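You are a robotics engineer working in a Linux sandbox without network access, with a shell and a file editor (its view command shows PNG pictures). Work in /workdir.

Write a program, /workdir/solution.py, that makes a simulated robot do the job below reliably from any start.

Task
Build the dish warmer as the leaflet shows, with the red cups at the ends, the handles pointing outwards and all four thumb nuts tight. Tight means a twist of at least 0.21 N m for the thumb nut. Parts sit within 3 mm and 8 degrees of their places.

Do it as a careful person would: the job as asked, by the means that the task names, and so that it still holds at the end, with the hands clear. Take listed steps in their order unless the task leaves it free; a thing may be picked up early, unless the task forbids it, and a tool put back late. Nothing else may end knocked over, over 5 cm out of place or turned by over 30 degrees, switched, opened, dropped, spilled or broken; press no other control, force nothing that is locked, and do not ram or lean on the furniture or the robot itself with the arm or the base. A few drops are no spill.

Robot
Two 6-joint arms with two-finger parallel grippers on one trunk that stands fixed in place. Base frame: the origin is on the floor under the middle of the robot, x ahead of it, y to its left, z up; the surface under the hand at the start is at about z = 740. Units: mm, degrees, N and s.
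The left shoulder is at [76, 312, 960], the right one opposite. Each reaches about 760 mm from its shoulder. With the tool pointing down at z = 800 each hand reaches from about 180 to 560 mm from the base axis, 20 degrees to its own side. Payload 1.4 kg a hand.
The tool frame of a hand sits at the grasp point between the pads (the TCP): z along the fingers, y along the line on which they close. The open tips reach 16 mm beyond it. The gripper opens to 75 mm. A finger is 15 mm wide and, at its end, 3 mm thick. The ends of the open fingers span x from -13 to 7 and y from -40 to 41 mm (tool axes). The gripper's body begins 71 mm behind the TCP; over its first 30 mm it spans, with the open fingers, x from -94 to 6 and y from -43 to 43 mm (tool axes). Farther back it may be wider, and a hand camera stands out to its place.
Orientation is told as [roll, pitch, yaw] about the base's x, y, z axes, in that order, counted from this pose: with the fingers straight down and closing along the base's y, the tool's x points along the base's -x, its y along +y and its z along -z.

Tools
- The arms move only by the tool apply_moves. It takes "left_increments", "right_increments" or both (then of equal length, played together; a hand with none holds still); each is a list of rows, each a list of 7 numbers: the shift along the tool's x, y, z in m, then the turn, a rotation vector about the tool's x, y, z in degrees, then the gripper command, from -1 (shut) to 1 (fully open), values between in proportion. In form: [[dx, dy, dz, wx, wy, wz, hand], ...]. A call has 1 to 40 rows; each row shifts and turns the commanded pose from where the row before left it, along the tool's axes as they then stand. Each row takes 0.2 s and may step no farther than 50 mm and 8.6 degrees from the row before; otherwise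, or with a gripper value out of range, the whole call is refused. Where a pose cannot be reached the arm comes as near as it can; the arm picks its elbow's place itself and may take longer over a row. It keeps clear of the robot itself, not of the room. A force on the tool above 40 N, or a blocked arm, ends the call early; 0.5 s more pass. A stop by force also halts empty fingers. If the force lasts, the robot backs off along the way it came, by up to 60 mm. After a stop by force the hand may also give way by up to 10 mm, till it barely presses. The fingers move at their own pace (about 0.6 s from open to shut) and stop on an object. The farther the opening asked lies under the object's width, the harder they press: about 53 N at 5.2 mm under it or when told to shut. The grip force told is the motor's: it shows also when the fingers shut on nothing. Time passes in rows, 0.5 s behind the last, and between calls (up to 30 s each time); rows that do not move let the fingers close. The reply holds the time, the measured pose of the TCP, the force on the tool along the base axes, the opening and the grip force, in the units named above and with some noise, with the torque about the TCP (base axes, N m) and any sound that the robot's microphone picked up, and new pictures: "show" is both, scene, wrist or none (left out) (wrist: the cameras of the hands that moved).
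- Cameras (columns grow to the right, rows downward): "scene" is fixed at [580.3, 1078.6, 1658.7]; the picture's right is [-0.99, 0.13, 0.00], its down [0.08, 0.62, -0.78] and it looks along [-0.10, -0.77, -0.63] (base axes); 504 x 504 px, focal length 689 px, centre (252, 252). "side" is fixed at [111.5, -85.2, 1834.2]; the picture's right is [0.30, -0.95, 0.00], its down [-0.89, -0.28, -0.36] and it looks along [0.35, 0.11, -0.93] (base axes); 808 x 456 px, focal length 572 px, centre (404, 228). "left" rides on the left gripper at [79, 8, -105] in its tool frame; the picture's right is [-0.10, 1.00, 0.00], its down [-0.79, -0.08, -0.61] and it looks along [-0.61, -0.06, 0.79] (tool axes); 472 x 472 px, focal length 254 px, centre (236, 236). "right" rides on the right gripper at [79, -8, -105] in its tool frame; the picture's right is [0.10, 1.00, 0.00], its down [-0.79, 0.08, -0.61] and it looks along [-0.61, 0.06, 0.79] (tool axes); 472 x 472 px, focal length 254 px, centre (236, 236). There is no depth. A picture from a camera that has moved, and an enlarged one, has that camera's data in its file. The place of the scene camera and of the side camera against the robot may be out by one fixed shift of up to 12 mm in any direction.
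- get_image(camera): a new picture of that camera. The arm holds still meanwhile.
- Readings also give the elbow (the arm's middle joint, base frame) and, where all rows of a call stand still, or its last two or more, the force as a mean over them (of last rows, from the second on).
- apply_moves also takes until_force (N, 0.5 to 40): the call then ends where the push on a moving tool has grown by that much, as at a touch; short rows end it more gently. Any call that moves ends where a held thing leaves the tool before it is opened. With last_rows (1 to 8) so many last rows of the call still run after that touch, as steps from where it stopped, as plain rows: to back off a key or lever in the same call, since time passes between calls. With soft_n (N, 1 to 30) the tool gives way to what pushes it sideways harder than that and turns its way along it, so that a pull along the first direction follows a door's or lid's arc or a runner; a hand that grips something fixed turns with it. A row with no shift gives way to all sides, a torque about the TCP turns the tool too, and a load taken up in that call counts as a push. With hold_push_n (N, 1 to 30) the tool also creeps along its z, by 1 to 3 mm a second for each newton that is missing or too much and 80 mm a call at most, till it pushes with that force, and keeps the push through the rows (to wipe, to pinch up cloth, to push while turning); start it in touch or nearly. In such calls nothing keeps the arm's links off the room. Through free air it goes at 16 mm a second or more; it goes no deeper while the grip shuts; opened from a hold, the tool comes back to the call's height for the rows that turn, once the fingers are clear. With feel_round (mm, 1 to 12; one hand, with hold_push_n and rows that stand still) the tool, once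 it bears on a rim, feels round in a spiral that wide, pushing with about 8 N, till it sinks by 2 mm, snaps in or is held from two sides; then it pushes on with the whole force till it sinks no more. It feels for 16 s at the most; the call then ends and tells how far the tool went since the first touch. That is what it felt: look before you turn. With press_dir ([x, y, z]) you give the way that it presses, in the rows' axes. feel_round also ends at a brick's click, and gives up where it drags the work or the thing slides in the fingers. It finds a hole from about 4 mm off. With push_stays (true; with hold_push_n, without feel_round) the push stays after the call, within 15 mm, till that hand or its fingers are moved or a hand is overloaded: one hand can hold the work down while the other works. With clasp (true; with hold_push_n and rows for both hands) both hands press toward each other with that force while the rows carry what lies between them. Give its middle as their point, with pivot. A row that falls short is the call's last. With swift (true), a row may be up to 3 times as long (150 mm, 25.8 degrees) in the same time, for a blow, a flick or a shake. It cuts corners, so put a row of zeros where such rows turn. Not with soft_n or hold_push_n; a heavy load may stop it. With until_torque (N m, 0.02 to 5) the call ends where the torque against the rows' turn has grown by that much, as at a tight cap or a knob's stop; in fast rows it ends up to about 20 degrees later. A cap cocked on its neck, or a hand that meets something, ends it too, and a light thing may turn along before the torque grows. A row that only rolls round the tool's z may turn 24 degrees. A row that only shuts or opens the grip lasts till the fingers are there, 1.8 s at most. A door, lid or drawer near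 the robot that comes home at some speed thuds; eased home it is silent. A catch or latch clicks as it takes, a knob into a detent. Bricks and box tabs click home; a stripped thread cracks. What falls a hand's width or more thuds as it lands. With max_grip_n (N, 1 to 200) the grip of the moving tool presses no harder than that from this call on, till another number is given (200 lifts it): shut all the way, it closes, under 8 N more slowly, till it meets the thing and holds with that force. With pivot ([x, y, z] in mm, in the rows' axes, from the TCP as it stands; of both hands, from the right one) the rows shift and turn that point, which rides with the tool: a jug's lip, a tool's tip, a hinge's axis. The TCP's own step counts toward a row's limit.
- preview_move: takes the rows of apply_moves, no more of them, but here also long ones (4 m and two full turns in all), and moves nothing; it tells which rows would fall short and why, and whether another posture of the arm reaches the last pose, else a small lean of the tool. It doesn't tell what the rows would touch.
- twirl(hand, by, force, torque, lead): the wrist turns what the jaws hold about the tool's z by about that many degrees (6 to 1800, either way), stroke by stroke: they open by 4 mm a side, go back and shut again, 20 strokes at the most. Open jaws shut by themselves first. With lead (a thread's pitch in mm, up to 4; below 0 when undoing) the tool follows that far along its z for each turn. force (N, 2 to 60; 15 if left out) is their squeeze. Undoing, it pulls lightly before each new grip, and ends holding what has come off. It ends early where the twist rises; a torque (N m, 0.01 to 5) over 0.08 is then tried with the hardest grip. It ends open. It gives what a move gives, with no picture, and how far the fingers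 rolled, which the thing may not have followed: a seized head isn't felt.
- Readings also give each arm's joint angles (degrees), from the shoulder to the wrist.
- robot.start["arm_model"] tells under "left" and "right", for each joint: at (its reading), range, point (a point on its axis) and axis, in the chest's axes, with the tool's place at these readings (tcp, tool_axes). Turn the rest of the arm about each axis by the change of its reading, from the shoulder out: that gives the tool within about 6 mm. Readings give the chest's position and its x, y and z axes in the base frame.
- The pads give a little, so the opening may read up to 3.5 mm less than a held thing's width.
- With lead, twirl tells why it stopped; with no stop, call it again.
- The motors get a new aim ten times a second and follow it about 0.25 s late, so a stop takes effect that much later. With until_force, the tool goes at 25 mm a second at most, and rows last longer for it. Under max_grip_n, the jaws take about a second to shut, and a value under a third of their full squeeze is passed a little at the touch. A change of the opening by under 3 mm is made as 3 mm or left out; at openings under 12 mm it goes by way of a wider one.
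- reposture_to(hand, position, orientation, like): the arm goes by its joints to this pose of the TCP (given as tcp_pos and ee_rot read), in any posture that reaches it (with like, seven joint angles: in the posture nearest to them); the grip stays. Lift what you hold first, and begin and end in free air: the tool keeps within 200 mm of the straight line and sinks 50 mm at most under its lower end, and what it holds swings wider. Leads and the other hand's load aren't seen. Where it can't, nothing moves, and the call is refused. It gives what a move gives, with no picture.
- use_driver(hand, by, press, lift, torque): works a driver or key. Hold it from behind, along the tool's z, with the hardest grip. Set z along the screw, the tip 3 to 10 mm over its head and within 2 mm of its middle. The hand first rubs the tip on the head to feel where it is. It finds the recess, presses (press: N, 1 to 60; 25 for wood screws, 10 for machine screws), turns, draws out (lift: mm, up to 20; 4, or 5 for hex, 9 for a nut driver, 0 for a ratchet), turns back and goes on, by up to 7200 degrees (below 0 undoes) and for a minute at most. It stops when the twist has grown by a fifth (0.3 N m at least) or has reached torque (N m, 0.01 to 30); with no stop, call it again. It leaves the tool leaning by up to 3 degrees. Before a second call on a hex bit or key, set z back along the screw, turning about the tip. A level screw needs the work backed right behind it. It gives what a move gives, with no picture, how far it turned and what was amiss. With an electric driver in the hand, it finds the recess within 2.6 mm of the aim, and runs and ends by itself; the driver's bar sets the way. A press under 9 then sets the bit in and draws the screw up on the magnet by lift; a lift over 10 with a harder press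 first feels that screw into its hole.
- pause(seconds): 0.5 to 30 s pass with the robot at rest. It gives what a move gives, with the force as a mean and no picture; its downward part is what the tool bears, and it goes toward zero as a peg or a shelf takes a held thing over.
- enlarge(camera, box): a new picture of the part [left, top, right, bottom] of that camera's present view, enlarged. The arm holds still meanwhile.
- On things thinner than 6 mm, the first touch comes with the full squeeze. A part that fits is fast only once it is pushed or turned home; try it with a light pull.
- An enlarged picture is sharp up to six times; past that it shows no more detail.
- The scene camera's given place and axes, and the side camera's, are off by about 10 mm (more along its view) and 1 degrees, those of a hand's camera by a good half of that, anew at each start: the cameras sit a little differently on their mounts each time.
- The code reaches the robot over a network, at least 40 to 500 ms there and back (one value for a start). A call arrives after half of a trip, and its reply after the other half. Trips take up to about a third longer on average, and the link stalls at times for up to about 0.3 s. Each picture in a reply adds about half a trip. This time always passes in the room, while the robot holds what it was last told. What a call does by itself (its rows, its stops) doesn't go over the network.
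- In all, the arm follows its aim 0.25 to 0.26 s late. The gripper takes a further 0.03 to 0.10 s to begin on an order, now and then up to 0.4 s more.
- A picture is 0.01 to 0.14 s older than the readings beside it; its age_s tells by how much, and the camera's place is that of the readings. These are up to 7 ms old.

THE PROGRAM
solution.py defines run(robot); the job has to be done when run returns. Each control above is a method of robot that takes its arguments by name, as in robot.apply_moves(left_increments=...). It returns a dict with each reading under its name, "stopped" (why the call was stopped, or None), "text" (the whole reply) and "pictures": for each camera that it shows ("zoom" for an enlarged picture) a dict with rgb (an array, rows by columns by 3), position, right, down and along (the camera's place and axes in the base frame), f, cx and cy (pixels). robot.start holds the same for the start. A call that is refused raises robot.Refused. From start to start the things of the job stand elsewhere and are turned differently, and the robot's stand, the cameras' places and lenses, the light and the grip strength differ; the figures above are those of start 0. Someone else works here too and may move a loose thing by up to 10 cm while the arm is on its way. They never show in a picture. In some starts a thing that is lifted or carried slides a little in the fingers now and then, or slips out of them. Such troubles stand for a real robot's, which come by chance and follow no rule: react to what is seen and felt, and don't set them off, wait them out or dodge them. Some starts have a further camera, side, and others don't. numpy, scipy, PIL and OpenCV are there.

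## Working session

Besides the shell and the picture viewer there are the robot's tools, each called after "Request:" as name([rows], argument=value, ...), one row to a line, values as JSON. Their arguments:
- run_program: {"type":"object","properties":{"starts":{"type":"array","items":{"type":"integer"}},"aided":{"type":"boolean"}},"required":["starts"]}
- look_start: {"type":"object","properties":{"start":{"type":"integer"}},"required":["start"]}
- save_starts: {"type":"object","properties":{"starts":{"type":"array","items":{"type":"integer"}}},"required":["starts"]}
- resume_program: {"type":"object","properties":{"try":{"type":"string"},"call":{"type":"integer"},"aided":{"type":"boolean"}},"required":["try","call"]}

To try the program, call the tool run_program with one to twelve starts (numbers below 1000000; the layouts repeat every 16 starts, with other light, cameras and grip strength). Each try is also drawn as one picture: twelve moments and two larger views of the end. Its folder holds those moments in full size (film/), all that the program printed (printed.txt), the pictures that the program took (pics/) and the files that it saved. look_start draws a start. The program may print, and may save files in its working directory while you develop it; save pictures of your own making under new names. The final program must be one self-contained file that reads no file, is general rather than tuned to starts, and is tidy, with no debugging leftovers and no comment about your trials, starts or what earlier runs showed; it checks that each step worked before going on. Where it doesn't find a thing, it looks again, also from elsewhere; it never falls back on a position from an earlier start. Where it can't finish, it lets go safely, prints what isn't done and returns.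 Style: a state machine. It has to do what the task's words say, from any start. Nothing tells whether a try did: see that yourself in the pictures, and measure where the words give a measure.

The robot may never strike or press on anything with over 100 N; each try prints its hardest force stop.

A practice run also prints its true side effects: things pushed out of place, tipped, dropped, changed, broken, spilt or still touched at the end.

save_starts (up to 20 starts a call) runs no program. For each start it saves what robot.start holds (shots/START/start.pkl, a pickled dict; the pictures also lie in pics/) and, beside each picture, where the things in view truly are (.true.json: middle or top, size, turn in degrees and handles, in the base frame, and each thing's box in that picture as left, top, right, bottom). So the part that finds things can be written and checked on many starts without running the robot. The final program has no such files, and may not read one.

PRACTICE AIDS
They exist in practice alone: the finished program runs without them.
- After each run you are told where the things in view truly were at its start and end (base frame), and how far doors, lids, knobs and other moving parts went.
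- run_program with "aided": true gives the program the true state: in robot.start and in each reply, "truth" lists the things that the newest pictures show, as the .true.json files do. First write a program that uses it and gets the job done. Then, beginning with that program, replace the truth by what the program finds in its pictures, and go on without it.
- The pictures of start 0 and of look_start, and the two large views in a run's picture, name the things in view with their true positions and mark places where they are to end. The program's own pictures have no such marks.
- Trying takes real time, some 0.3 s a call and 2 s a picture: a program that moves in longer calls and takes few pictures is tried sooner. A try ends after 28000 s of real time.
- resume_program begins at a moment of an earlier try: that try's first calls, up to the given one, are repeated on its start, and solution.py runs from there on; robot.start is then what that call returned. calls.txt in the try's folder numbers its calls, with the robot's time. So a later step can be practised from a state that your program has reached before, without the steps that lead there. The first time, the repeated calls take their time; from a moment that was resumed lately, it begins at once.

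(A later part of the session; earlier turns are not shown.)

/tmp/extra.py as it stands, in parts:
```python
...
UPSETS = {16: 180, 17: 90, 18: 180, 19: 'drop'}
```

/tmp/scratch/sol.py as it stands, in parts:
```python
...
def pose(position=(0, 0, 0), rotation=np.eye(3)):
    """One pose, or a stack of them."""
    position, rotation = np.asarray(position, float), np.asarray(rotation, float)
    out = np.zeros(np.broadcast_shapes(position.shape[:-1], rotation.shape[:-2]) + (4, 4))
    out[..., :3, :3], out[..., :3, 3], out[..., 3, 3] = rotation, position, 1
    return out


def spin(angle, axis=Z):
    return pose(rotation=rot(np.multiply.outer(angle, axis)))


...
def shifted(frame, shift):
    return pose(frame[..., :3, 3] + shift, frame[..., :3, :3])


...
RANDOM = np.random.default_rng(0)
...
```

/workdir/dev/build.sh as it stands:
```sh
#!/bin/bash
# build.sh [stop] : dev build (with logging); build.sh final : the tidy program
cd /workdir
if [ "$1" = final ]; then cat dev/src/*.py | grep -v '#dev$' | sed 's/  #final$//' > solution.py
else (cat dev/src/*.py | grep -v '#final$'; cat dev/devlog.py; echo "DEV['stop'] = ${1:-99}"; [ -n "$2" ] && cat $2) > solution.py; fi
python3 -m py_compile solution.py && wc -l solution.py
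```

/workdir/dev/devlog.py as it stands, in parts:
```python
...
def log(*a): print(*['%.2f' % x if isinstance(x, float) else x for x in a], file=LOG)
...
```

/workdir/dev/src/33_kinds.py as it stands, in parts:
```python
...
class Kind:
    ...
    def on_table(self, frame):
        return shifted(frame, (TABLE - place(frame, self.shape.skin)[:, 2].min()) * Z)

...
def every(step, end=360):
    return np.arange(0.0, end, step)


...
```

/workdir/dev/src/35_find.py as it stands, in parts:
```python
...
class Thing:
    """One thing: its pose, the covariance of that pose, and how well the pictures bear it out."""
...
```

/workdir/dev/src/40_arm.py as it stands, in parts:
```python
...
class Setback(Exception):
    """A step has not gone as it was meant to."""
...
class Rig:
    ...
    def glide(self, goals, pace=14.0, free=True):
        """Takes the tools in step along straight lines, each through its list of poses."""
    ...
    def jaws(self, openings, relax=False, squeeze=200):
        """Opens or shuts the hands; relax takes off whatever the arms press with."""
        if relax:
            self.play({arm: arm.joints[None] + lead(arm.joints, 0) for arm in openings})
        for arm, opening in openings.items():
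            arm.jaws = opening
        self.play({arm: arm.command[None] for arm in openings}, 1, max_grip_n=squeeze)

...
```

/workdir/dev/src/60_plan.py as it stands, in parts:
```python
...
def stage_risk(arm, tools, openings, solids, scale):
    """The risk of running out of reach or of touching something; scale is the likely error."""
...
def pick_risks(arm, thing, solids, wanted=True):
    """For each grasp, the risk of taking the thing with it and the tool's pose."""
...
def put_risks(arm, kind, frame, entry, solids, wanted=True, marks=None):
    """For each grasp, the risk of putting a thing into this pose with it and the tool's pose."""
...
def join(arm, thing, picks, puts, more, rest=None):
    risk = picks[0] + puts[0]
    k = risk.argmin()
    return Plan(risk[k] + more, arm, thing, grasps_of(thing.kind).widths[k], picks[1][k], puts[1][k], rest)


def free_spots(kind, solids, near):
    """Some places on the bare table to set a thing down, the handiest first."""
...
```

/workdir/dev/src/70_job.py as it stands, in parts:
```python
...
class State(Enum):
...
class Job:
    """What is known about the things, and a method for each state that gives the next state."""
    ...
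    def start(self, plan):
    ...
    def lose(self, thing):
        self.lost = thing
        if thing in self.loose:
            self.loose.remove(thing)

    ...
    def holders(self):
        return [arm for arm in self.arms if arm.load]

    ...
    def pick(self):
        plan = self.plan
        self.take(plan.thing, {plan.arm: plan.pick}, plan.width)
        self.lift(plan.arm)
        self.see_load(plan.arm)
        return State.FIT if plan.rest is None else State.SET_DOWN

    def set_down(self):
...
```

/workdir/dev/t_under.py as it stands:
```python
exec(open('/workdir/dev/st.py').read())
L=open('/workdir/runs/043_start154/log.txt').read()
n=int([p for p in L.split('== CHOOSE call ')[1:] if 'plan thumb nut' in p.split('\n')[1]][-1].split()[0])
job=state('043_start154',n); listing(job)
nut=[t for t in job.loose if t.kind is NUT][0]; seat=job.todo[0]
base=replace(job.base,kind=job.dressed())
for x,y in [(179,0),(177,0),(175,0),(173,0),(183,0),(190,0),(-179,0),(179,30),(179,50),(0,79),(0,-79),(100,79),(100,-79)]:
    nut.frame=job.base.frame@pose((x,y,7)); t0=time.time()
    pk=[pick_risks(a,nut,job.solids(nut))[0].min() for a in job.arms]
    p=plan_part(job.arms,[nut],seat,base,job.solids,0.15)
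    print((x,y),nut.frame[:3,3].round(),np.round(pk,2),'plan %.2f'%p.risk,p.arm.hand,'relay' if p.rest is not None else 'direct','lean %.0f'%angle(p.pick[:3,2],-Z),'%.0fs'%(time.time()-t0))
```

```bash
cd /workdir; cat dev/src/60_plan.py; cat dev/src/33_kinds.py
```

```text
# ---------------------------------------------------------------- choosing grasps

SPARE = 14.0      # by how much the fingers open wider than the thing they go for
LOOSE = 8.0       # by how much they open to let it go
TOO_RISKY = 0.6


@dataclass
class Grasps:
    """Poses of the tool in the frame of a thing, with their sites, widths and risks of failing."""
    frames: np.ndarray
    sites: np.ndarray
    widths: np.ndarray
    risks: np.ndarray


@lru_cache(maxsize=None)
def grasps_of(kind):
    """The grasps at all of a kind's sites, from all round and at several depths."""
    rows = []
    signs, pitches = (1,) if kind.round else (1, -1), every(15 if kind is BASE else 7.5)
    for (index, site), sign, pitch in itertools.product(enumerate(kind.sites), signs, pitches):
        axis, start = sign * site.axis, X if site.axis[2] else -Z
        turn = rot(pitch * axis) @ np.c_[np.cross(axis, start), axis, start]
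        tip = 7.0 if abs(turn[2, 2]) > 0.9 else 4.5
        depths = [d for d in (-2, -0.5, 1, 3, 5, 8, 14, 22) if site.height / 2 - 25 < d < site.height - 4]
        for depth in depths[-5:] if site.height else [None]:
            point, risk = site.point, 0.0
            if depth is not None:
                point = point - np.sign(turn[2, 2]) * (site.height / 2 - depth) * Z
                risk = np.exp(-(depth + tip) / 2.5)
            off_centre = 0 if kind.weight else np.linalg.norm(point) / 1500
            rows.append((pose(point - (16 - tip) * turn[:, 2], turn), index, site.width, risk + off_centre))
    return Grasps(*map(np.array, zip(*rows)))


def backed_off(arm, tools):
    """Where the hand waits and looks before it goes down to these poses."""
    return shifted(tools, 22 * Z + 45 * unit((0 if arm.ducks else Z) - tools[..., :3, 2]))


def stage_risk(arm, tools, openings, solids, scale):
    """The risk of running out of reach or of touching something; scale is the likely error."""
    joints = arm.joints_for(tools)
    room = arm.room(joints)
    strain = np.maximum(joints[:, 1] - 76, 0) + np.maximum(STRETCHED + 7 - joints[:, 2], 0)
    risk = np.where(room > 0, 0.1 * np.exp(-np.maximum(room, 0) / 4) + 0.03 * strain, np.inf)
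    able = np.isfinite(risk)
    if able.any():
        clear = hand_clearance(tools[able], openings[able], solids, 4 * scale)
        risk[able] += np.where(clear > 0, 0.3 * (np.exp(-np.maximum(clear, 0) / scale) - np.exp(-4)), np.inf)
    return risk


def risks_of(arm, tools, openings, solids, rises, wanted=True):
    """The risk of coming down to each tool pose from these heights, or from backed off."""
    lean = angle(tools[..., :3, 2], -Z)
    risk = np.where(wanted & (lean < 56), 0.04 * (lean / 45) ** 2, np.inf)
    for mishap in arm.mishaps:
        near = np.linalg.norm(tools[..., :3, 3] - mishap[:3, 3], axis=-1) < 30
        risk += 0.2 * near * np.exp(2 * (np.sum(tools[..., :3, :3] * mishap[:3, :3], (-1, -2)) - 3))
    openings = np.broadcast_to(np.minimum(openings, 75), risk.shape)
    for rise in rises:
        live = np.isfinite(risk)
        if live.any():
            raised = backed_off(arm, tools[live]) if rise is None else shifted(tools[live], rise * Z)
            risk[live] += stage_risk(arm, raised, openings[live], solids, 1.5 if rise == 0 else 2.5)
    return risk


def screened(eyes, targets, solids):
    """How far the solids get in the way of the sight from each eye to its target, from 0 to 1."""
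    share = np.linspace(0.15, 0.8, 7)
    line = eyes[:, None] + share[:, None] * (targets - eyes)[:, None]
    return np.minimum(-clearance(line, 24 * share, solids, 0).min(-1) / 9, 1)


def sight_risk(arm, tools, solids):
    """The risk that the hand's camera misses the held thing or what lies under it."""
    cameras = tools @ arm.mount
    foot = tools[:, :3, 3] * [1, 1, 0] + (TABLE + PLATE) * Z
    aside = angle(foot - cameras[:, :3, 3], cameras[:, :3, 2])
    return (0.1 * screened(cameras[:, :3, 3], place(tools, 12 * Z), solids)
            + 0.15 * np.clip((aside - 34) / 10, 0, 1))


def blind_risk(arm, tools, kind, marks):
    """The risk that the camera sees too few of the marks, or a tall part from too steeply above."""
    view, local = View(arm.picture, arm.mount), place(inv(tools), marks).reshape(-1, 3)
    seen = view.inside(view.project(local), 10) & ~hidden(local, view.eye, hand_screens(kind.sites[0].width))
    steepness = np.clip((20 - angle(tools[:, :3, :3] @ (view.eye - 12 * Z), Z)) / 8, 0, 1)
    return (2.5 * np.maximum(0.3 - seen.reshape(len(tools), -1).mean(1), 0)
            + steepness * (np.ptp(kind.shape.skin[:, 2]) / 110) ** 2)


def best_of_alike(risk, tools):
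    """For each grasp its least risk over the like poses of the thing, and the tool's pose for it."""
    return risk.min(0), tools[risk.argmin(0), np.arange(risk.shape[1])]


def pick_risks(arm, thing, solids, wanted=True):
    """For each grasp, the risk of taking the thing with it and the tool's pose."""
    grasps = grasps_of(thing.kind)
    tools = thing.kind.alike(thing.frame)[:, None] @ grasps.frames
    around = solids if thing.kind.round else np.concatenate([solids, thing.solids])
    risk = risks_of(arm, tools, grasps.widths + SPARE, around, (0, 9, 24, None), wanted)
    risk = np.maximum(risk, risks_of(arm, tools, grasps.widths, solids, (0,), np.isfinite(risk)))
    live = np.isfinite(risk)
    if live.any():
        eyes = place(backed_off(arm, tools[live]), arm.mount[:3, 3])
        risk[live] += 0.15 * screened(eyes, thing.frame[:3, 3], solids)
    return best_of_alike(risk + grasps.risks, tools)


def put_risks(arm, kind, frame, entry, solids, wanted=True, marks=None):
    """For each grasp, the risk of putting a thing into this pose with it and the tool's pose."""
    grasps = grasps_of(kind)
    tools = kind.alike(frame)[:, None] @ grasps.frames
    rises = sorted({0, 9, max(9, entry / 2), entry + 25})
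    risk = risks_of(arm, tools, grasps.widths + LOOSE, solids, rises, wanted)
    live = np.isfinite(risk)
    if live.any():
        hovering = shifted(tools[live], entry * Z)
        risk[live] += sight_risk(arm, hovering, solids)
        if marks is not None:
            risk[live] += blind_risk(arm, hovering, kind, marks)
    return best_of_alike(risk, tools)


def seat_risks(arm, seat, base, solids):
    frame = shifted(base.frame @ seat.frame, seat.drop * Z)
    edges = base.kind.shape.edges
    rim = edges[edges[:, 12] > 0, :3][::4]
    marks = place(base.frame, rim[np.linalg.norm((rim - seat.frame[:3, 3])[:, :2], axis=1) < 130])
    return put_risks(arm, seat.kind, frame, seat.entry - seat.drop, solids, marks=marks)


@dataclass
class Plan:
    """One hand takes a thing and puts it in its seat, or down where it is better to take."""
    risk: float
    arm: Arm
    thing: Thing
    width: float
    pick: np.ndarray
    put: np.ndarray
    rest: np.ndarray = None    # where the thing is set down, if it does not go to its seat


def join(arm, thing, picks, puts, more, rest=None):
    risk = picks[0] + puts[0]
    k = risk.argmin()
    return Plan(risk[k] + more, arm, thing, grasps_of(thing.kind).widths[k], picks[1][k], puts[1][k], rest)


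def free_spots(kind, solids, near):
    """Some places on the bare table to set a thing down, the handiest first."""
    spots = np.array([(x, y, TABLE) for x in range(255, 481, 15) for y in range(-390, 391, 15)], float)
    size = np.hypot(*np.ptp(kind.shape.skin, axis=0)[:2]) / 2 if kind is HANDLE else 28
    room = clearance(spots + 4 * Z, size, solids, 60, -np.inf)
    cost = np.where(room > 12, np.linalg.norm(spots - near, axis=1) - 3 * room - spots[:, 0], np.inf)
    chosen = []
    while np.isfinite(cost.min()) and len(chosen) < 5:
        chosen.append(spots[cost.argmin()])
        cost[np.linalg.norm(spots - chosen[-1], axis=1) < 70] = np.inf
    return chosen


def stagings(thing, solids, near):
    """Poses in which a thing may be set down on the table."""
    kind = thing.kind
    for tilt, spot in itertools.product(thing.stands, free_spots(kind, solids, near)):
        for turn in [0] if kind.round and not tilt else every(45):
            yield kind.on_table(shifted(spin(turn) @ spin(tilt, X), spot))


def plan_part(arms, things, seat, base, solids_without, detour):
    """The safest way to get one of the things into the seat, or its first step if it takes up to three."""
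    solids = solids_without(things[0] if len(things) == 1 else None)
    puts = {arm: seat_risks(arm, seat, base, solids) for arm in arms}
    picks = {(arm, thing): pick_risks(arm, thing, solids_without(thing))
             for arm in arms for thing in things}
    best = min((join(arm, thing, pick, puts[arm], max(0, 0.7 - thing.merit))
                for (arm, thing), pick in picks.items()), key=lambda plan: plan.risk)
    if best.risk < 0.2 + detour:
        return best
    onward = {arm: puts[arm][0] for arm in arms}    # the risk that is left for each grasp
    worst = max(things, key=lambda thing: thing.toppled)
    for good_enough in (0.45, 0.9):
        ahead = dict(onward)
        for frame in stagings(worst, solids, place(base.frame, seat.frame[:3, 3] * [1, 1, 0])):
            staged = Thing(seat.kind, seat.kind.righted(frame))
            later = detour + min(
                (pick_risks(arm, staged, solids, np.isfinite(ahead[arm]))[0] + ahead[arm]).min()
                for arm in arms) / 2
            for arm in arms if later < best.risk else ():
                down = put_risks(arm, seat.kind, frame, 0, solids)
                onward[arm] = np.minimum(onward[arm], down[0] + later)
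                best = min([best] + [join(arm, thing, picks[arm, thing], down, later, frame)
                                     for thing in things], key=lambda plan: plan.risk)
            if best.risk < good_enough:
                return best
        if best.risk < 0.9:
            break
    return best


def plan_aside(arms, thing, solids, taken):
    """The safest way to set a thing down clear of the solids that are to take its place."""
    picks = {arm: pick_risks(arm, thing, solids) for arm in arms}
    solids = np.concatenate([solids, taken])
    plans = [join(arm, thing, picks[arm], put_risks(arm, thing.kind, frame, 0, solids), 0.002 * k, frame)
             for k, frame in enumerate(stagings(thing, solids, thing.frame[:3, 3])) for arm in arms]
    return min(plans, key=lambda plan: plan.risk)


def plan_down(arm, solids):
    """The safest way to set down what the hand holds, as it holds it."""
    kind, grasp = arm.load.kind, inv(arm.load.frame) @ arm.tool
    frames = np.concatenate([kind.alike(frame) for frame in stagings(arm.load, solids, arm.tool[:3, 3])])
    risk = risks_of(arm, frames @ grasp, arm.opening + LOOSE, solids, (3, 25))
    best = (risk + angle(frames[:, :3, 2], Z) / 1000).argmin()
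    return Plan(risk[best], arm, arm.load, arm.opening, arm.tool, frames[best] @ grasp, frames[best])


def arc_over(arm, nut, press=0.0):
    """Postures a degree apart in which the hand holds a nut from above, in the way that it tightens."""
    joints = arm.joints_for(pose(nut + (13.5 - press) * Z, rot(np.outer(every(1), Z)) @ DOWN))
    joints = joints[np.argsort(joints[:, 5])]
    return max(np.split(joints, np.flatnonzero(arm.room(joints) <= 0)), key=len)[1:]


def underside(thing):
    """Points all over the bottom of the box round a thing, in its frame."""
    low, high = thing.kind.shape.skin.min(0), thing.kind.shape.skin.max(0)
    return np.array([(x, y, low[2]) for x in np.linspace(low[0], high[0], 23)
                     for y in np.linspace(low[1], high[1], 9)])


def between(start, end, count):
    return nudged(start, np.outer(np.linspace(0, 1, count), gap(start, end)))


def plan_hold(arms, thing, route, solids):
    """The least risk with which one hand or both take a thing along a route, and their grasps."""
    grasps, risks = grasps_of(thing.kind), []
    for arm in arms:
        risk = risks_of(arm, thing.frame @ grasps.frames, grasps.widths + SPARE,
                        np.concatenate([solids, thing.solids]), (0, 9, 24, None)) + grasps.risks
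        later = risks_of(arm, route[:, None] @ grasps.frames, grasps.widths + LOOSE, solids, (0,),
                         np.isfinite(risk))
        last = risks_of(arm, route[-1] @ grasps.frames, grasps.widths + LOOSE, solids, (45,),
                        np.isfinite(risk))
        risks.append(risk + later.max(0) + last / 2)
    if len(arms) == 1:
        return risks[0].min(), {arms[0]: grasps.frames[risks[0].argmin()]}
    best = np.inf, None
    for sites in itertools.permutations(range(len(thing.kind.sites)), 2):
        a, b = (thing.kind.sites[k].point[:2] for k in sites)
        if np.linalg.norm(a - b) > 200:
            lopsided = abs(a[0] * b[1] - a[1] * b[0]) / np.linalg.norm(a - b) * thing.kind.weight / 1000
            chosen = [np.where(grasps.sites == k, risk, np.inf) for k, risk in zip(sites, risks)]
            risk = sum(r.min() for r in chosen) + 3 * lopsided
            if risk < best[0]:
                frames = [grasps.frames[r.argmin()] for r in chosen]
                if hands_apart(route @ frames[0], route @ frames[1]):
                    best = risk, dict(zip(arms, frames))
    return best


def hands_apart(left, right):
    """Whether the hands keep clear of each other and the arms stay uncrossed."""
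    balls = hand_balls()[:24]
    ours, theirs = place(left, balls[:, :3]), place(right, balls[:, :3])
    apart = np.linalg.norm(ours[:, None] - theirs[:, :, None], axis=-1)
    return (apart - balls[:, 3] - balls[:, 3:4]).min() > 30 and (left - right)[:, 1, 3].min() > 0


def plan_shift(arms, thing, goals, solids):
    """A route to one of the goals, or part of the way there; two hands carry the thing, one drags it."""
    points, best = underside(thing), (np.inf, None, None)

    def room(frames):
        return clearance(place(frames, points), 0, solids, 40, -np.inf).min(-1)

    goals, costs = map(np.array, zip(*goals))
    costs = costs + 0.5 * np.exp(-room(shifted(goals, 4 * Z)) / 10)
    sides = np.sign(np.array([gap(thing.frame, goal)[5] for goal in goals]))
    for share in (1, 0.6, 0.35):
        for goal in [goals[np.where(sides == side, costs, np.inf).argmin()] for side in set(sides)]:
            goal = nudged(thing.frame, share * gap(thing.frame, goal))
            for height in (8, 40, 75) if len(arms) > 1 else (3,):
                route = shifted(between(thing.frame, goal, 9), height * Z)
                needed = min(8, room(route[:1])[0] - 1)
                if room(shifted(route, -4 * Z)).min() > needed - 4 and room(shifted(goal[None], 4 * Z)) > 4:
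                    route = np.concatenate([route, goal[None]])
                    risk, holds = plan_hold(arms, thing, route, solids)
                    best = min(best, (risk + height / 400, holds, route), key=lambda plan: plan[0])
                    break
        if best[0] < 2 * TOO_RISKY:
            break
    return best


# ---------------------------------------------------------------- kinds of things and their seats

@dataclass
class Site:
    """Two opposite faces that the fingers can hold: their middle, normal, distance and height."""
    point: np.ndarray
    axis: np.ndarray
    width: float
    height: float


@dataclass(eq=False)
class Kind:
    """A kind of thing: how it looks, how it lies and where it can be held."""
    name: str
    shape: Shape
    colour: str
    count: int
    rests: list                  # how it may rest: a tilt about its x, and headings worth trying
    lean: float                  # how far it may lean beyond that
    sites: tuple = ()
    round: bool = False
    mirror: np.ndarray = None    # an axis about which half a turn changes nothing
    weight: float = 0.0
    stands: tuple = (0,)         # the tilts at which it may be set down

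    def on_table(self, frame):
        return shifted(frame, (TABLE - place(frame, self.shape.skin)[:, 2].min()) * Z)

    def righted(self, frame):
        """The pose into which it rocks back if it is set down leaning."""
        if angle(frame[:3, 2], Z) < 45:
            frame = pose(frame[:3, 3], rot(swing(frame[:3, 2], Z)) @ frame[:3, :3])
        return self.on_table(frame)

    def resting(self):
        """Its resting poses over the origin of the table."""
        for tilt, headings in self.rests:
            yield from spin(np.array(headings, float)) @ self.on_table(spin(tilt, X))

    def alike(self, frame):
        """The poses in which it looks as in this one."""
        frames = frame[None]
        if self.round:
            frames = frame @ spin(np.degrees(np.arctan2(frame[2, 1], frame[2, 0])) + every(15))
        if self.mirror is not None:
            frames = np.concatenate([frames, frames @ spin(180, self.mirror)])
        return frames

    def nearest(self, goal, frame):
        """Of the poses in which it looks as in the goal, the one least turned from the frame."""
        goals = [goal] if self.mirror is None else [goal, goal @ spin(180, self.mirror)]
        if self.round:
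            goals = [pose(g[:3, 3], rot(swing(frame[:3, 2], g[:3, 2])) @ frame[:3, :3]) for g in goals]
        return min(goals, key=lambda g: np.linalg.norm(gap(frame, g)[3:]))


def every(step, end=360):
    return np.arange(0.0, end, step)


UPRIGHT = (0, [0])
BASE = Kind("base", base_shape(), "green", 1, [(0, every(6))], 0.5, weight=22.0, sites=[
    Site(rod + 86 * Z, axis, 8, 0) for rod in RODS for axis in disc(1, 0, 18)[:9]])
RED_CUP, BLUE_CUP = (
    Kind(colour + " cup", round_shape(23.5, 20, (20.6, 0)), colour, 2,
         [UPRIGHT, (15, every(72)), (90, every(20))], 8, [Site(ORIGIN, Y, 47, 20)], round=True)
    for colour in ("red", "blue"))
LIGHT = Kind("tea light", round_shape(19, 16), "white", 4,
             [UPRIGHT, (20, every(72)), (90, every(20, 180))], 8, [Site(ORIGIN, Y, 38, 16)], round=True)
SNUFFER = Kind("snuffer", snuffer_shape(), "brass", 1, [UPRIGHT, (90, every(24))], 8,
               [Site(-6 * Z, Y, 24, 12)], round=True, stands=(0, 20, 90))
PILLAR = Kind("pillar", round_shape(10, 55, (4.5, 4.5)), "white", 4, [UPRIGHT, (90, every(15, 180))],
              5, [Site(ORIGIN, Y, 20, 55), Site(ORIGIN, Z, 55, 0)], round=True, mirror=Y, stands=(0, 90))
GRID = Kind("grid", grid_shape(), "black", 1, [(0, every(4, 180))], 1, mirror=Z, weight=2.0, sites=[
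    Site(np.array([x, y, 0]), X, 22, 12) for x in (-145, 145) for y in (-37.5, 0, 37.5)])
HANDLE = Kind("handle", handle_shape(), "brown", 2, [(0, every(9))], 4, [
    Site(ORIGIN, X, 22, 10), Site(np.array([44.2, 0, 3]), X, 15.5, 16),
    Site(np.array([24, 32, 0]), Y, 10, 10), Site(np.array([24, -32, 0]), Y, 10, 10)])
NUT = Kind("thumb nut", nut_shape(), "brass", 4, [UPRIGHT, (40, every(45)), (90, every(24)), (180, [0])], 8,
           [Site(2.5 * Z, Y, 27.6, 9)], round=True)
BOARDS = [Kind("board", board_shape(length, pegs), "pale", 1, [(0, every(4, 33) - 16)], 0.5)
          for length, pegs in ((280, [(69, y, 0) for y in (-105, -35, 35, 105)]), (240, [(11, -96, 0)]))]
PARTS = [RED_CUP, BLUE_CUP, LIGHT, SNUFFER, PILLAR, GRID, HANDLE, NUT]
TWO_FACED = [RED_CUP, BLUE_CUP, NUT]    # from afar, these look much the same either way up


@dataclass(eq=False)
class Seat:
    """The place of a part on the base."""
    kind: Kind
    frame: np.ndarray
    entry: float         # how far over its seat the part first meets what takes it
    drop: float = 1.0    # how far over its seat it may be let go
    lean: float = 6.0    # how far it may lean till the nuts press it down
    thread: float = 0.0  # how far it has to be screwed down

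    @property
    def ledges(self):
        """The heights over its seat at which the part may catch on its way down."""
        shoulder = self.entry - (ROD_TOP - SHOULDER)
        return [self.entry, shoulder] if shoulder > 5 else [self.entry]

    def holds(self, thing, base):
        step = gap(self.kind.nearest(base.frame @ self.frame, thing.frame), thing.frame)
        return (np.linalg.norm(step[:2]) < 3 + self.thread / 5 and np.linalg.norm(step[3:]) < self.lean
                and -3 < step[2] < 3 + 1.25 * self.thread + self.lean / 12)


def seats():
    """All the seats, in the order of the leaflet."""
    pillar_top = PLATE + 55
    grid_top, handle_top = pillar_top + 12, pillar_top + 22
    cups = zip((RED_CUP, BLUE_CUP, BLUE_CUP, RED_CUP), RINGS)
    return (
        [Seat(kind, pose(ring + (PLATE + 10) * Z), 4, 0) for kind, ring in cups]
        + [Seat(LIGHT, pose(ring + (PLATE + 20) * Z), 8, 1) for ring in RINGS]
        + [Seat(SNUFFER, pose(PEG + (PLATE + 12) * Z), 14, 2)]
        + [Seat(PILLAR, pose(rod + (PLATE + 27.5) * Z), ROD_TOP - PLATE, 2) for rod in RODS]
        + [Seat(GRID, pose((pillar_top + 6) * Z), ROD_TOP - pillar_top)]
        + [Seat(HANDLE, spin(turn) @ pose((145, 0, grid_top + 5)), ROD_TOP - grid_top, 2, lean=13)
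           for turn in (0, 180)]
        + [Seat(NUT, pose(rod + (handle_top + 7) * Z), ROD_TOP - handle_top, 8, thread=8)
           for rod in RODS])
```

```bash
cd /workdir; cat > dev/upset.py <<'EOF'

# dev only: upsets parts on purpose, then forgets them. UPSETS[seat index] = 90, 180 or 'drop'
DEV['done'] = set()
_choose = Job.choose
def _plans(job, thing, tilt, near, solids):
    kind = thing.kind
    picks = {arm: pick_risks(arm, thing, solids) for arm in job.arms}; plans = []
    for spot in free_spots(kind, solids, near)[:3]:
        for turn in every(45) if tilt % 180 else [0]:
            frame = kind.on_table(shifted(spin(turn) @ spin(tilt, X), spot))
            plans += [join(arm, thing, picks[arm], put_risks(arm, kind, frame, 0, solids, np.isfinite(picks[arm][0])), 0.03 * RANDOM.random(), frame) for arm in job.arms]
    return sorted(plans, key=lambda p: p.risk)
def _best(job, thing, tilt, near, further):
    solids = job.solids(thing)
    plans = _plans(job, thing, tilt, near, solids)
    if further:
        plans = [p for p in plans if np.isfinite(p.risk)][:24]
        scores = [p.risk + _plans(job, Thing(thing.kind, p.rest), 180, p.rest[:3, 3], solids)[0].risk for p in plans]
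        log('UPSET scores', np.round(scores, 2))
        return plans[int(np.argmin(scores))]
    return plans[0]
def _lay(job, thing, tilt, near, further):
    job.start(_best(job, thing, tilt, near, further)); arm = job.plan.arm
    job.pick(); held = arm.load; job.set_down(); return held
def choose(self):
    k = len(self.filled); how = UPSETS.get(k)
    if how and k not in DEV['done'] and self.todo and not self.lost and not self.holders():
        state = _choose(self)
        if state is not State.PICK: return state
        DEV['done'].add(k); thing = self.plan.thing
        log('UPSET', k, thing.kind.name, how)
        if how == 'drop':
            arm = self.plan.arm; self.pick()
            for _ in range(20):
                tool = shifted(arm.tool @ spin(RANDOM.uniform(-45, 45), Y) @ spin(RANDOM.uniform(-25, 25), X), RANDOM.uniform(-25, 5) * Z)
                if np.isfinite(stage_risk(arm, tool[None], np.array([75.]), self.solids(), 2.5)[0]): self.rig.glide({arm: [tool]}, free=False); break
            held = arm.load; arm.load = None
            self.rig.jaws({arm: min(75, arm.opening + 12)}); self.rig.jaws({arm: 0}); arm.load = held
            raise Setback('dropped on purpose')
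        near = thing.frame[:3, 3] * [0.8, 1, 1]
        for tilt in (90, 180)[:how // 90]:
            thing = _lay(self, thing, tilt, near, tilt < how)
            near = thing.frame[:3, 3]
        log('UPSET laid', thing.frame[:3, 3], thing.frame[:3, 2])
        self.lose(thing); thing.frame = pose(thing.frame[:3, 3] + [15, -10, 50]); self.relays = 0
        raise Setback('upset on purpose')
    return _choose(self)
Job.choose = choose
EOF
(cat dev/upset.py; echo "UPSETS = {16: 180, 17: 180}") > /tmp/extra.py; dev/build.sh 99 /tmp/extra.py; cat dev/resume.txt; cat dev/st.py; cat dev/t_upset.py; ls runs | tail
```

```text
2589 solution.py
/workdir/runs/043_start154/state0483.pkl
"""load a state pickle with the current dev build: exec(open('/workdir/dev/st.py').read()); job=state('036_start39',64)"""
import os,sys
os.environ.setdefault('OMP_NUM_THREADS','1')
os.makedirs('/tmp/scratch',exist_ok=True); os.chdir('/tmp/scratch')
import glob
_src=''.join(open(f).read() for f in sorted(glob.glob('/workdir/dev/src/*.py')))
_src='\n'.join(l for l in _src.split('\n') if not l.endswith('#final'))+open('/workdir/dev/devlog.py').read()
open('/tmp/scratch/sol.py','w').write(_src)
exec(compile(_src,'/tmp/scratch/sol.py','exec'))
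class Rb:
    class Refused(Exception): pass
DEV['robot']=Rb
def state(run,n):
    return mend(U(open('/workdir/runs/%s/state%04d.pkl'%(run,n),'rb')).load()[0])
def listing(job):
    print('base',job.base.frame[:3,3].round(),round(heading(job.base.frame)))
    for t in job.loose: print(' ',t.kind.name,round(t.merit,2),t.frame[:3,3].round(),'tilt',round(angle(t.frame[:3,2],Z)),'head',round(heading(t.frame)), t.frame[:3,2].round(2))
def topview(job,name='/tmp/v.png',extra=()):
    im=np.full((760,1500,3),255,np.uint8)
    def px(p): return np.c_[750-p[:,1],900-p[:,0]].astype(np.int32)
    for t,c in [(t,(90,90,90)) for t in [job.base,*job.seated(),*job.loose]]+[(t,(0,0,255)) for t in extra]:
        sk=t.skin; n=0
        for s in t.solids:
            d=(np.c_[sk,np.ones(len(sk))]@s.T).max(1); p=sk[d<0.01]
            if len(p)>2: cv2.polylines(im,[cv2.convexHull(px(p))],True,c,1)
    for x in range(200,900,100): cv2.putText(im,str(x),(0,900-x),0,.4,(0,0,0))
    for y in range(-700,701,100): cv2.putText(im,str(y),(750-y,750),0,.4,(0,0,0))
    cv2.imwrite(name,im)
exec(open('/workdir/dev/t_under.py').read().split('for x,y')[0])
DEV['dry']=True
def chain(job,t):
    out=[]; seat=job.todo[0]; base=replace(job.base,kind=job.dressed())
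    for k in range(6):
        t0=time.time(); p=plan_part(job.arms,[t],seat,base,job.solids,0.15*(1+k))
        out.append('%s %.2f %.0f/%.0f%s (%.0fs)'%(p.arm.hand[0],p.risk,angle(p.pick[:3,2],-Z),angle(p.put[:3,2],-Z),'' if p.rest is None else ' ->tilt %.0f at %s'%(angle(p.rest[:3,2],Z),p.rest[:2,3].round()),time.time()-t0))
        if p.rest is None or not np.isfinite(p.risk): break
        t.frame=t.kind.righted(p.rest)
    return out
for x,y,z,tilt,h in [(420,-260,0,180,0),(480,-380,8,180,0),(560,-300,8,180,0),(300,-400,0,180,0),(420,-260,0,90,0),(420,-260,0,90,90),(480,-380,8,90,180),(560,-300,8,90,270),(560,-300,8,90,90)]:
    nut.frame=shifted(NUT.on_table(pose((x,y,0))@spin(h)@spin(tilt,X)),z*Z)
    print((x,y,z,tilt,h),chain(job,nut),flush=True)
045_start163
045_start164
045_start165
045_start166
045_start167
045_start168
045_start169
045_start170
045_start171
046_start154
```

Request:
resume_program(try="043_start154", call=483)

```text
start 154: the program ran to its end; ended at 1942 s after 437 calls; force stops 1, the hardest at 41 N; side effects: none; picture: runs/047_start154/film.png
truly, at the start (base frame, mm): warmer base middle [497.0, 0.0, 792.0], turned -91.0 degrees; top grid middle [651.0, -14.0, 746.0], turned -94.0 degrees; candle cup middle [348.0, 285.0, 750.0], turned 8.0 degrees; tea light middle [536.0, 440.0, 756.0], turned -90.0 degrees; candle cup middle [458.0, 408.0, 758.0], turned 91.0 degrees; tea light middle [563.0, 373.0, 756.0], turned -84.0 degrees; candle cup middle [420.0, 212.0, 755.0], turned 172.0 degrees; tea light middle [536.0, 300.0, 756.0], turned -90.0 degrees; candle cup middle [464.0, 300.0, 758.0], turned -90.0 degrees; tea light middle [536.0, 230.0, 756.0], turned -90.0 degrees; china pillar middle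 [611.0, 416.0, 775.0], turned 119.0 degrees; china pillar middle [661.0, 365.0, 749.0], turned 88.0 degrees; china pillar middle [614.0, 301.0, 775.0], turned 84.0 degrees; china pillar middle [669.0, 227.0, 749.0], turned -84.0 degrees; wooden handle middle [542.0, -234.0, 756.0], turned 87.0 degrees; wooden handle middle [558.0, -328.0, 756.0], turned -90.0 degrees
truly, at the end (base frame, mm): warmer base middle [356.0, 0.0, 792.0], turned -90.0 degrees; top grid middle [356.0, 0.0, 815.0], turned -90.0 degrees; candle cup middle [367.0, -90.0, 764.0], turned 67.0 degrees; tea light middle [368.0, -30.0, 774.0], turned -4.0 degrees; candle cup middle [369.0, 30.0, 764.0], turned 43.0 degrees; tea light middle [367.0, -90.0, 774.0], turned -161.0 degrees; candle cup middle [368.0, -30.0, 764.0], turned 17.0 degrees; tea light middle [368.0, 91.0, 774.0], turned -109.0 degrees; candle cup middle [369.0, 91.0, 764.0], turned 56.0 degrees; tea light middle [369.0, 30.0, 774.0], turned -127.0 degrees; china pillar middle [312.0, 145.0, 781.0], turned -5.0 degrees; china pillar middle [310.0, -144.0, 781.0], turned 105.0 degrees; china pillar middle [403.0, 144.0, 781.0], turned 136.0 degrees; china pillar middle [399.0, -145.0, 781.0], turned -52.0 degrees; wooden handle middle [358.0, 165.0, 829.0], turned 89.0 degrees; wooden handle middle [356.0, -165.0, 829.0], turned -90.0 degrees
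The dish warmer is built, and its four nuts are tight.
```

```bash
cd /workdir; cat dev/dg.sh; grep -n -E "UPSET|SETBACK|way up|plan |searched|likely|checked|CRASH|round|stopped|STOP" runs/047_start154/log.txt 2>/dev/null | cut -c1-220 | head -120; ls runs/047_start154 | head -30
```

```text
#!/bin/bash
grep -nE "SETBACK|CRASH|UPSET|  plan |way up|gripped|searched|found|checked|== SURVEY|!!" /workdir/runs/$1/log.txt | sed 's/np.float64//g; s/array//g' | cut -c1-${2:-170}
2:  plan thumb nut right 0.12 direct [ 448. -290.  755.] lean 30/30 put [393. 138. 860.]
3:UPSET 16 thumb nut 180
4:UPSET scores [inf inf]
5:  plan thumb nut right 0.19 relay [ 448. -290.  755.] lean 52/37 put [ 345. -296.  763.]
8:    way up thumb nut own 0.91 114 other 0.57 64
19:  plan thumb nut left inf relay [ 347. -285.  754.] lean 90/180 put [ 345. -285.  729.]
20:SETBACK the thumb nut cannot be reached
26:  likely [(np.float64(0.6), array([ 353., -285.,  753.])), (np.float64(0.4), array([397., 143., 846.])), (np.float64(0.4), array([397., 143., 852.]))]
27:  searched thumb nut [(np.float64(0.61), array([ 353., -284.,  754.]), 90)]
29:  likely [(np.float64(0.68), array([ 353., -285.,  753.])), (np.float64(0.4), array([397., 143., 846.])), (np.float64(0.4), array([397., 143., 852.]))]
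30:  searched thumb nut [(np.float64(0.68), array([ 353., -285.,  753.]), 90)]
32:  likely [(np.float64(0.7), array([ 353., -286.,  753.])), (np.float64(0.4), array([397., 143., 846.])), (np.float64(0.4), array([397., 143., 852.]))]
33:  searched thumb nut [(np.float64(0.7), array([ 353., -286.,  753.]), 90)]
35:  likely [(np.float64(0.73), array([ 353., -285.,  753.])), (np.float64(0.4), array([397., 143., 846.])), (np.float64(0.4), array([397., 143., 852.]))]
36:  searched thumb nut [(np.float64(0.73), array([ 353., -285.,  753.]), 90)]
38:  plan thumb nut right 0.12 direct [ 470. -408.  755.] lean 30/30 put [393. 138. 860.]
42:    way up thumb nut own 0.83 103 other 0.56 65
87:  checked thumb nut True [-0.44 -0.94  7.7   0.77  0.57  0.  ]
153:  plan thumb nut right 0.18 direct [ 415. -409.  748.] lean 2/8 put [307. 145. 861.]
154:UPSET 17 thumb nut 180
155:UPSET scores [0.9   inf 1.11  inf  inf  inf  inf  inf  inf]
156:  plan thumb nut right 0.37 relay [ 415. -409.  748.] lean 53/37 put [ 330. -405.  763.]
160:    way up thumb nut own 0.83 104 other 0.48 56
171:  plan thumb nut right 0.52 relay [ 331. -390.  754.] lean 53/37 put [ 257. -397.  759.]
174:    way up thumb nut own 0.62 69 other 0.64 68
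175:    !! apply_moves stopped in row 8 (right hand): the force on the tool passed its limit at 41 N (the readings are from after the stop); the commanded pose is now the measured one | right joints allow a turn about th
176:SETBACK stopped in row 8 (right hand): the force on the tool passed its limit at 41 N (the readings are from after the stop); the commanded pose is now the measured one
180:  plan thumb nut right 0.19 direct [ 417. -214.  750.] lean 9/37 put [313. 139. 860.]
184:    way up thumb nut own 0.76 69 other 0.52 37
212:  checked thumb nut True [ 0.41 -0.47 10.02  0.33 -0.02  0.  ]
281:  plan thumb nut right 0.23 direct [ 331. -390.  754.] lean 37/53 put [ 385. -143.  857.]
286:    way up thumb nut own 0.83 52 other 0.66 41
314:  checked thumb nut True [-0.84  1.03  8.01 -0.46  0.08  0.  ]
390:  plan thumb nut right 0.24 direct [ 353. -285.  754.] lean 37/52 put [ 309. -159.  857.]
394:    way up thumb nut own 0.83 52 other 0.70 54
432:  checked thumb nut True [-0.49 -1.44  8.12 -0.16 -0.   -0.  ]
calls.txt
film
film.png
log.txt
moves.pkl
pics
printed.txt
shots.pkl
solution.py
state0483.pkl
state0502.pkl
state0510.pkl
state0518.pkl
state0534.pkl
state0609.pkl
state0633.pkl
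state0641.pkl
state0651.pkl
state0723.pkl
state0732.pkl
state0742.pkl
state0826.pkl
state0834.pkl
state0848.pkl
state0919.pkl
text.txt
```

View /workdir/runs/047_start154/film.png

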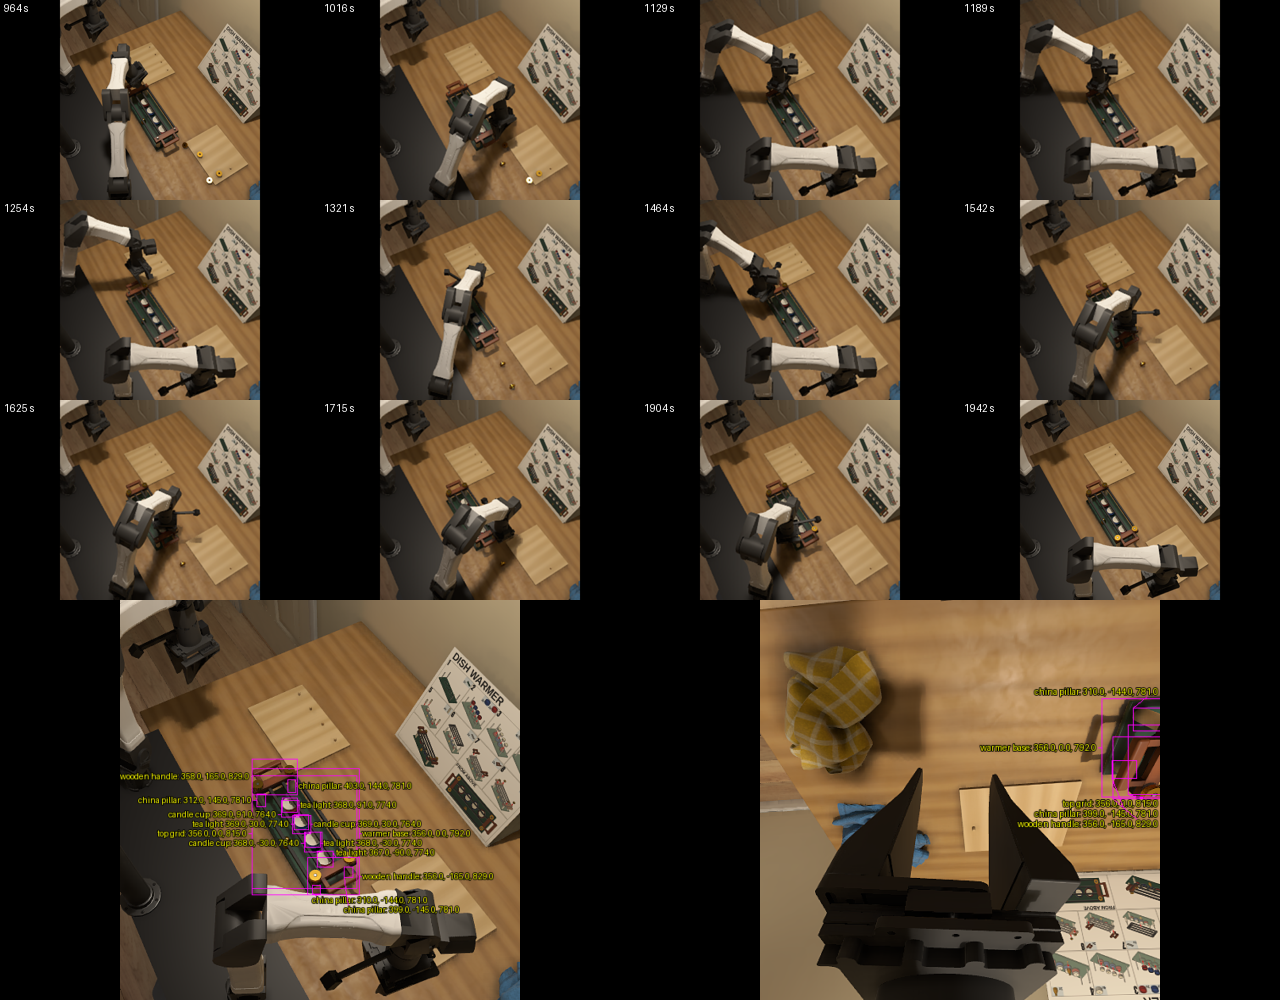

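```bash
cd /workdir; sed -n 153,180p runs/047_start154/log.txt | cut -c1-600; grep -n -E "^ *(62[0-9]|63[0-9]) " runs/047_start154/calls.txt | cut -c1-260
```

```text
  plan thumb nut right 0.18 direct [ 415. -409.  748.] lean 2/8 put [307. 145. 861.]
UPSET 17 thumb nut 180
UPSET scores [0.9   inf 1.11  inf  inf  inf  inf  inf  inf]
  plan thumb nut right 0.37 relay [ 415. -409.  748.] lean 53/37 put [ 330. -405.  763.]
    left 12 free miss [-1.68  2.43 -2.8   0.18 -0.02 -0.06] lead [ 0.27 -0.8  -1.9   1.45  0.72  0.23] F [1.2, -0.9, -3.4] w 46.40
    right 14 free miss [ 0.07  0.14 -0.95  0.42  0.03 -0.23] lead [ 0.38  0.88  0.89 -1.02  1.26  0.54] F [-0.1, -0.5, 3.2] w 42.20
    track thumb nut sup 0.83 seen 1.00 ev 104 [ 2.04  0.08  0.91 -0.75 -2.86 -0.14] #35
    way up thumb nut own 0.83 104 other 0.48 56
    right 5 free miss [-1.24  1.96 -1.71  0.35  0.68  0.44] lead [-0.4   0.99  0.72 -1.14  1.3  -0.53] F [0.0, 1.1, 3.1] w 42.20
    right 2 touch miss [-0.7   1.54 -0.98  0.49 -0.07 -0.  ] lead [-0.32  1.18  0.54 -0.87  1.31  0.44] F [0.8, 1.7, 2.8] w 42.20
    gripped [25.8] 27.60
    right 6 free miss [ 0.65  0.66 -1.65  0.58 -0.1  -0.19] lead [ 0.35 -1.67 -0.92  0.66  1.41  0.47] F [-0.8, -0.9, -5.4] w 25.80
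    track thumb nut sup 0.87 seen 0.81 ev 45 [ 0.07 -4.86 -0.1   0.79 -1.26  0.12] #36
    in hand [ 2.27  0.25 18.56] [-0.79 -0.02 -0.62]
    right 13 free miss [ 0.88 -0.74 -4.43 -0.84 -0.19  0.3 ] lead [-0.47  0.99 -1.26  1.88 -1.35 -0.98] F [-3.4, 4.0, 1.3] w 25.80
    track thumb nut sup 0.87 seen 0.81 ev 46 [-0.08  0.23 -1.46  0.75  0.01  0.22] #37
    right 5 touch miss [ 1.21  0.06  4.95 -0.06 -0.29  0.34] lead [ 0.06  1.95 -0.93 -1.51 -0.82 -0.56] F [-4.9, 3.3, 5.7] w 25.80
    right 4 free miss [ 2.73 -1.56  1.   -0.41 -0.55 -0.02] lead [-0.08 -1.68 -0.73  0.88  0.09 -0.07] F [0.0, 0.0, -3.7] w 35.70
  plan thumb nut right 0.52 relay [ 331. -390.  754.] lean 53/37 put [ 257. -397.  759.]
    right 13 free miss [-4.03  3.79  3.09  2.51  1.9   0.48] lead [ 0.7   2.45 -0.85 -2.1   3.4   3.16] F [-5.1, -5.4, 9.4] w 41.80
    track thumb nut sup 0.62 seen 1.00 ev 68 [ 2.76 -1.27  0.11 -0.46 -0.01  0.27] #38
    way up thumb nut own 0.62 69 other 0.64 68
    !! apply_moves stopped in row 8 (right hand): the force on the tool passed its limit at 41 N (the readings are from after the stop); the commanded pose is now the measured one | right joints allow a turn about the tool's z of: [20.0, -230.0] stops so far: 1, the hardest at 41 N stopped in row 8 (right hand): the force on the tool passed its limit at 41 N (the readings are from after the stop); the commanded pose is now the measured one
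SETBACK stopped in row 8 (right hand): the force on the tool passed its limit at 41 N (the readings are from after the stop); the commanded pose is now the measured one
== RECOVER call 628 t 1291.70 cpu 13.83
    right 7 touch miss [-2.06  0.91 -5.61 -0.83  0.11 -0.42] lead [-0.42 -2.07 -1.8   1.05 -1.48 -0.76] F [0.8, -1.3, -2.9] w 49.80
== CHOOSE call 633 t 1298.40 cpu 13.86
  plan thumb nut right 0.19 direct [ 417. -214.  750.] lean 9/37 put [313. 139. 860.]
620:620 1277.0 s enlarge
621:621 1279.4 s apply_moves
622:622 1280.3 s apply_moves
623:623 1281.7 s apply_moves
624:624 1283.8 s apply_moves
625:625 1284.8 s reposture_to
626:626 1288.8 s apply_moves
627:627 1289.0 s enlarge
628:628 1291.7 s apply_moves
629:629 1292.6 s reposture_to
630:630 1293.5 s apply_moves
631:631 1294.8 s apply_moves
632:632 1297.5 s apply_moves
633:633 1298.4 s reposture_to
634:634 1300.1 s reposture_to
635:635 1303.8 s apply_moves
636:636 1304.0 s enlarge
637:637 1306.6 s apply_moves
638:638 1308.3 s apply_moves
639:639 1309.7 s apply_moves
```

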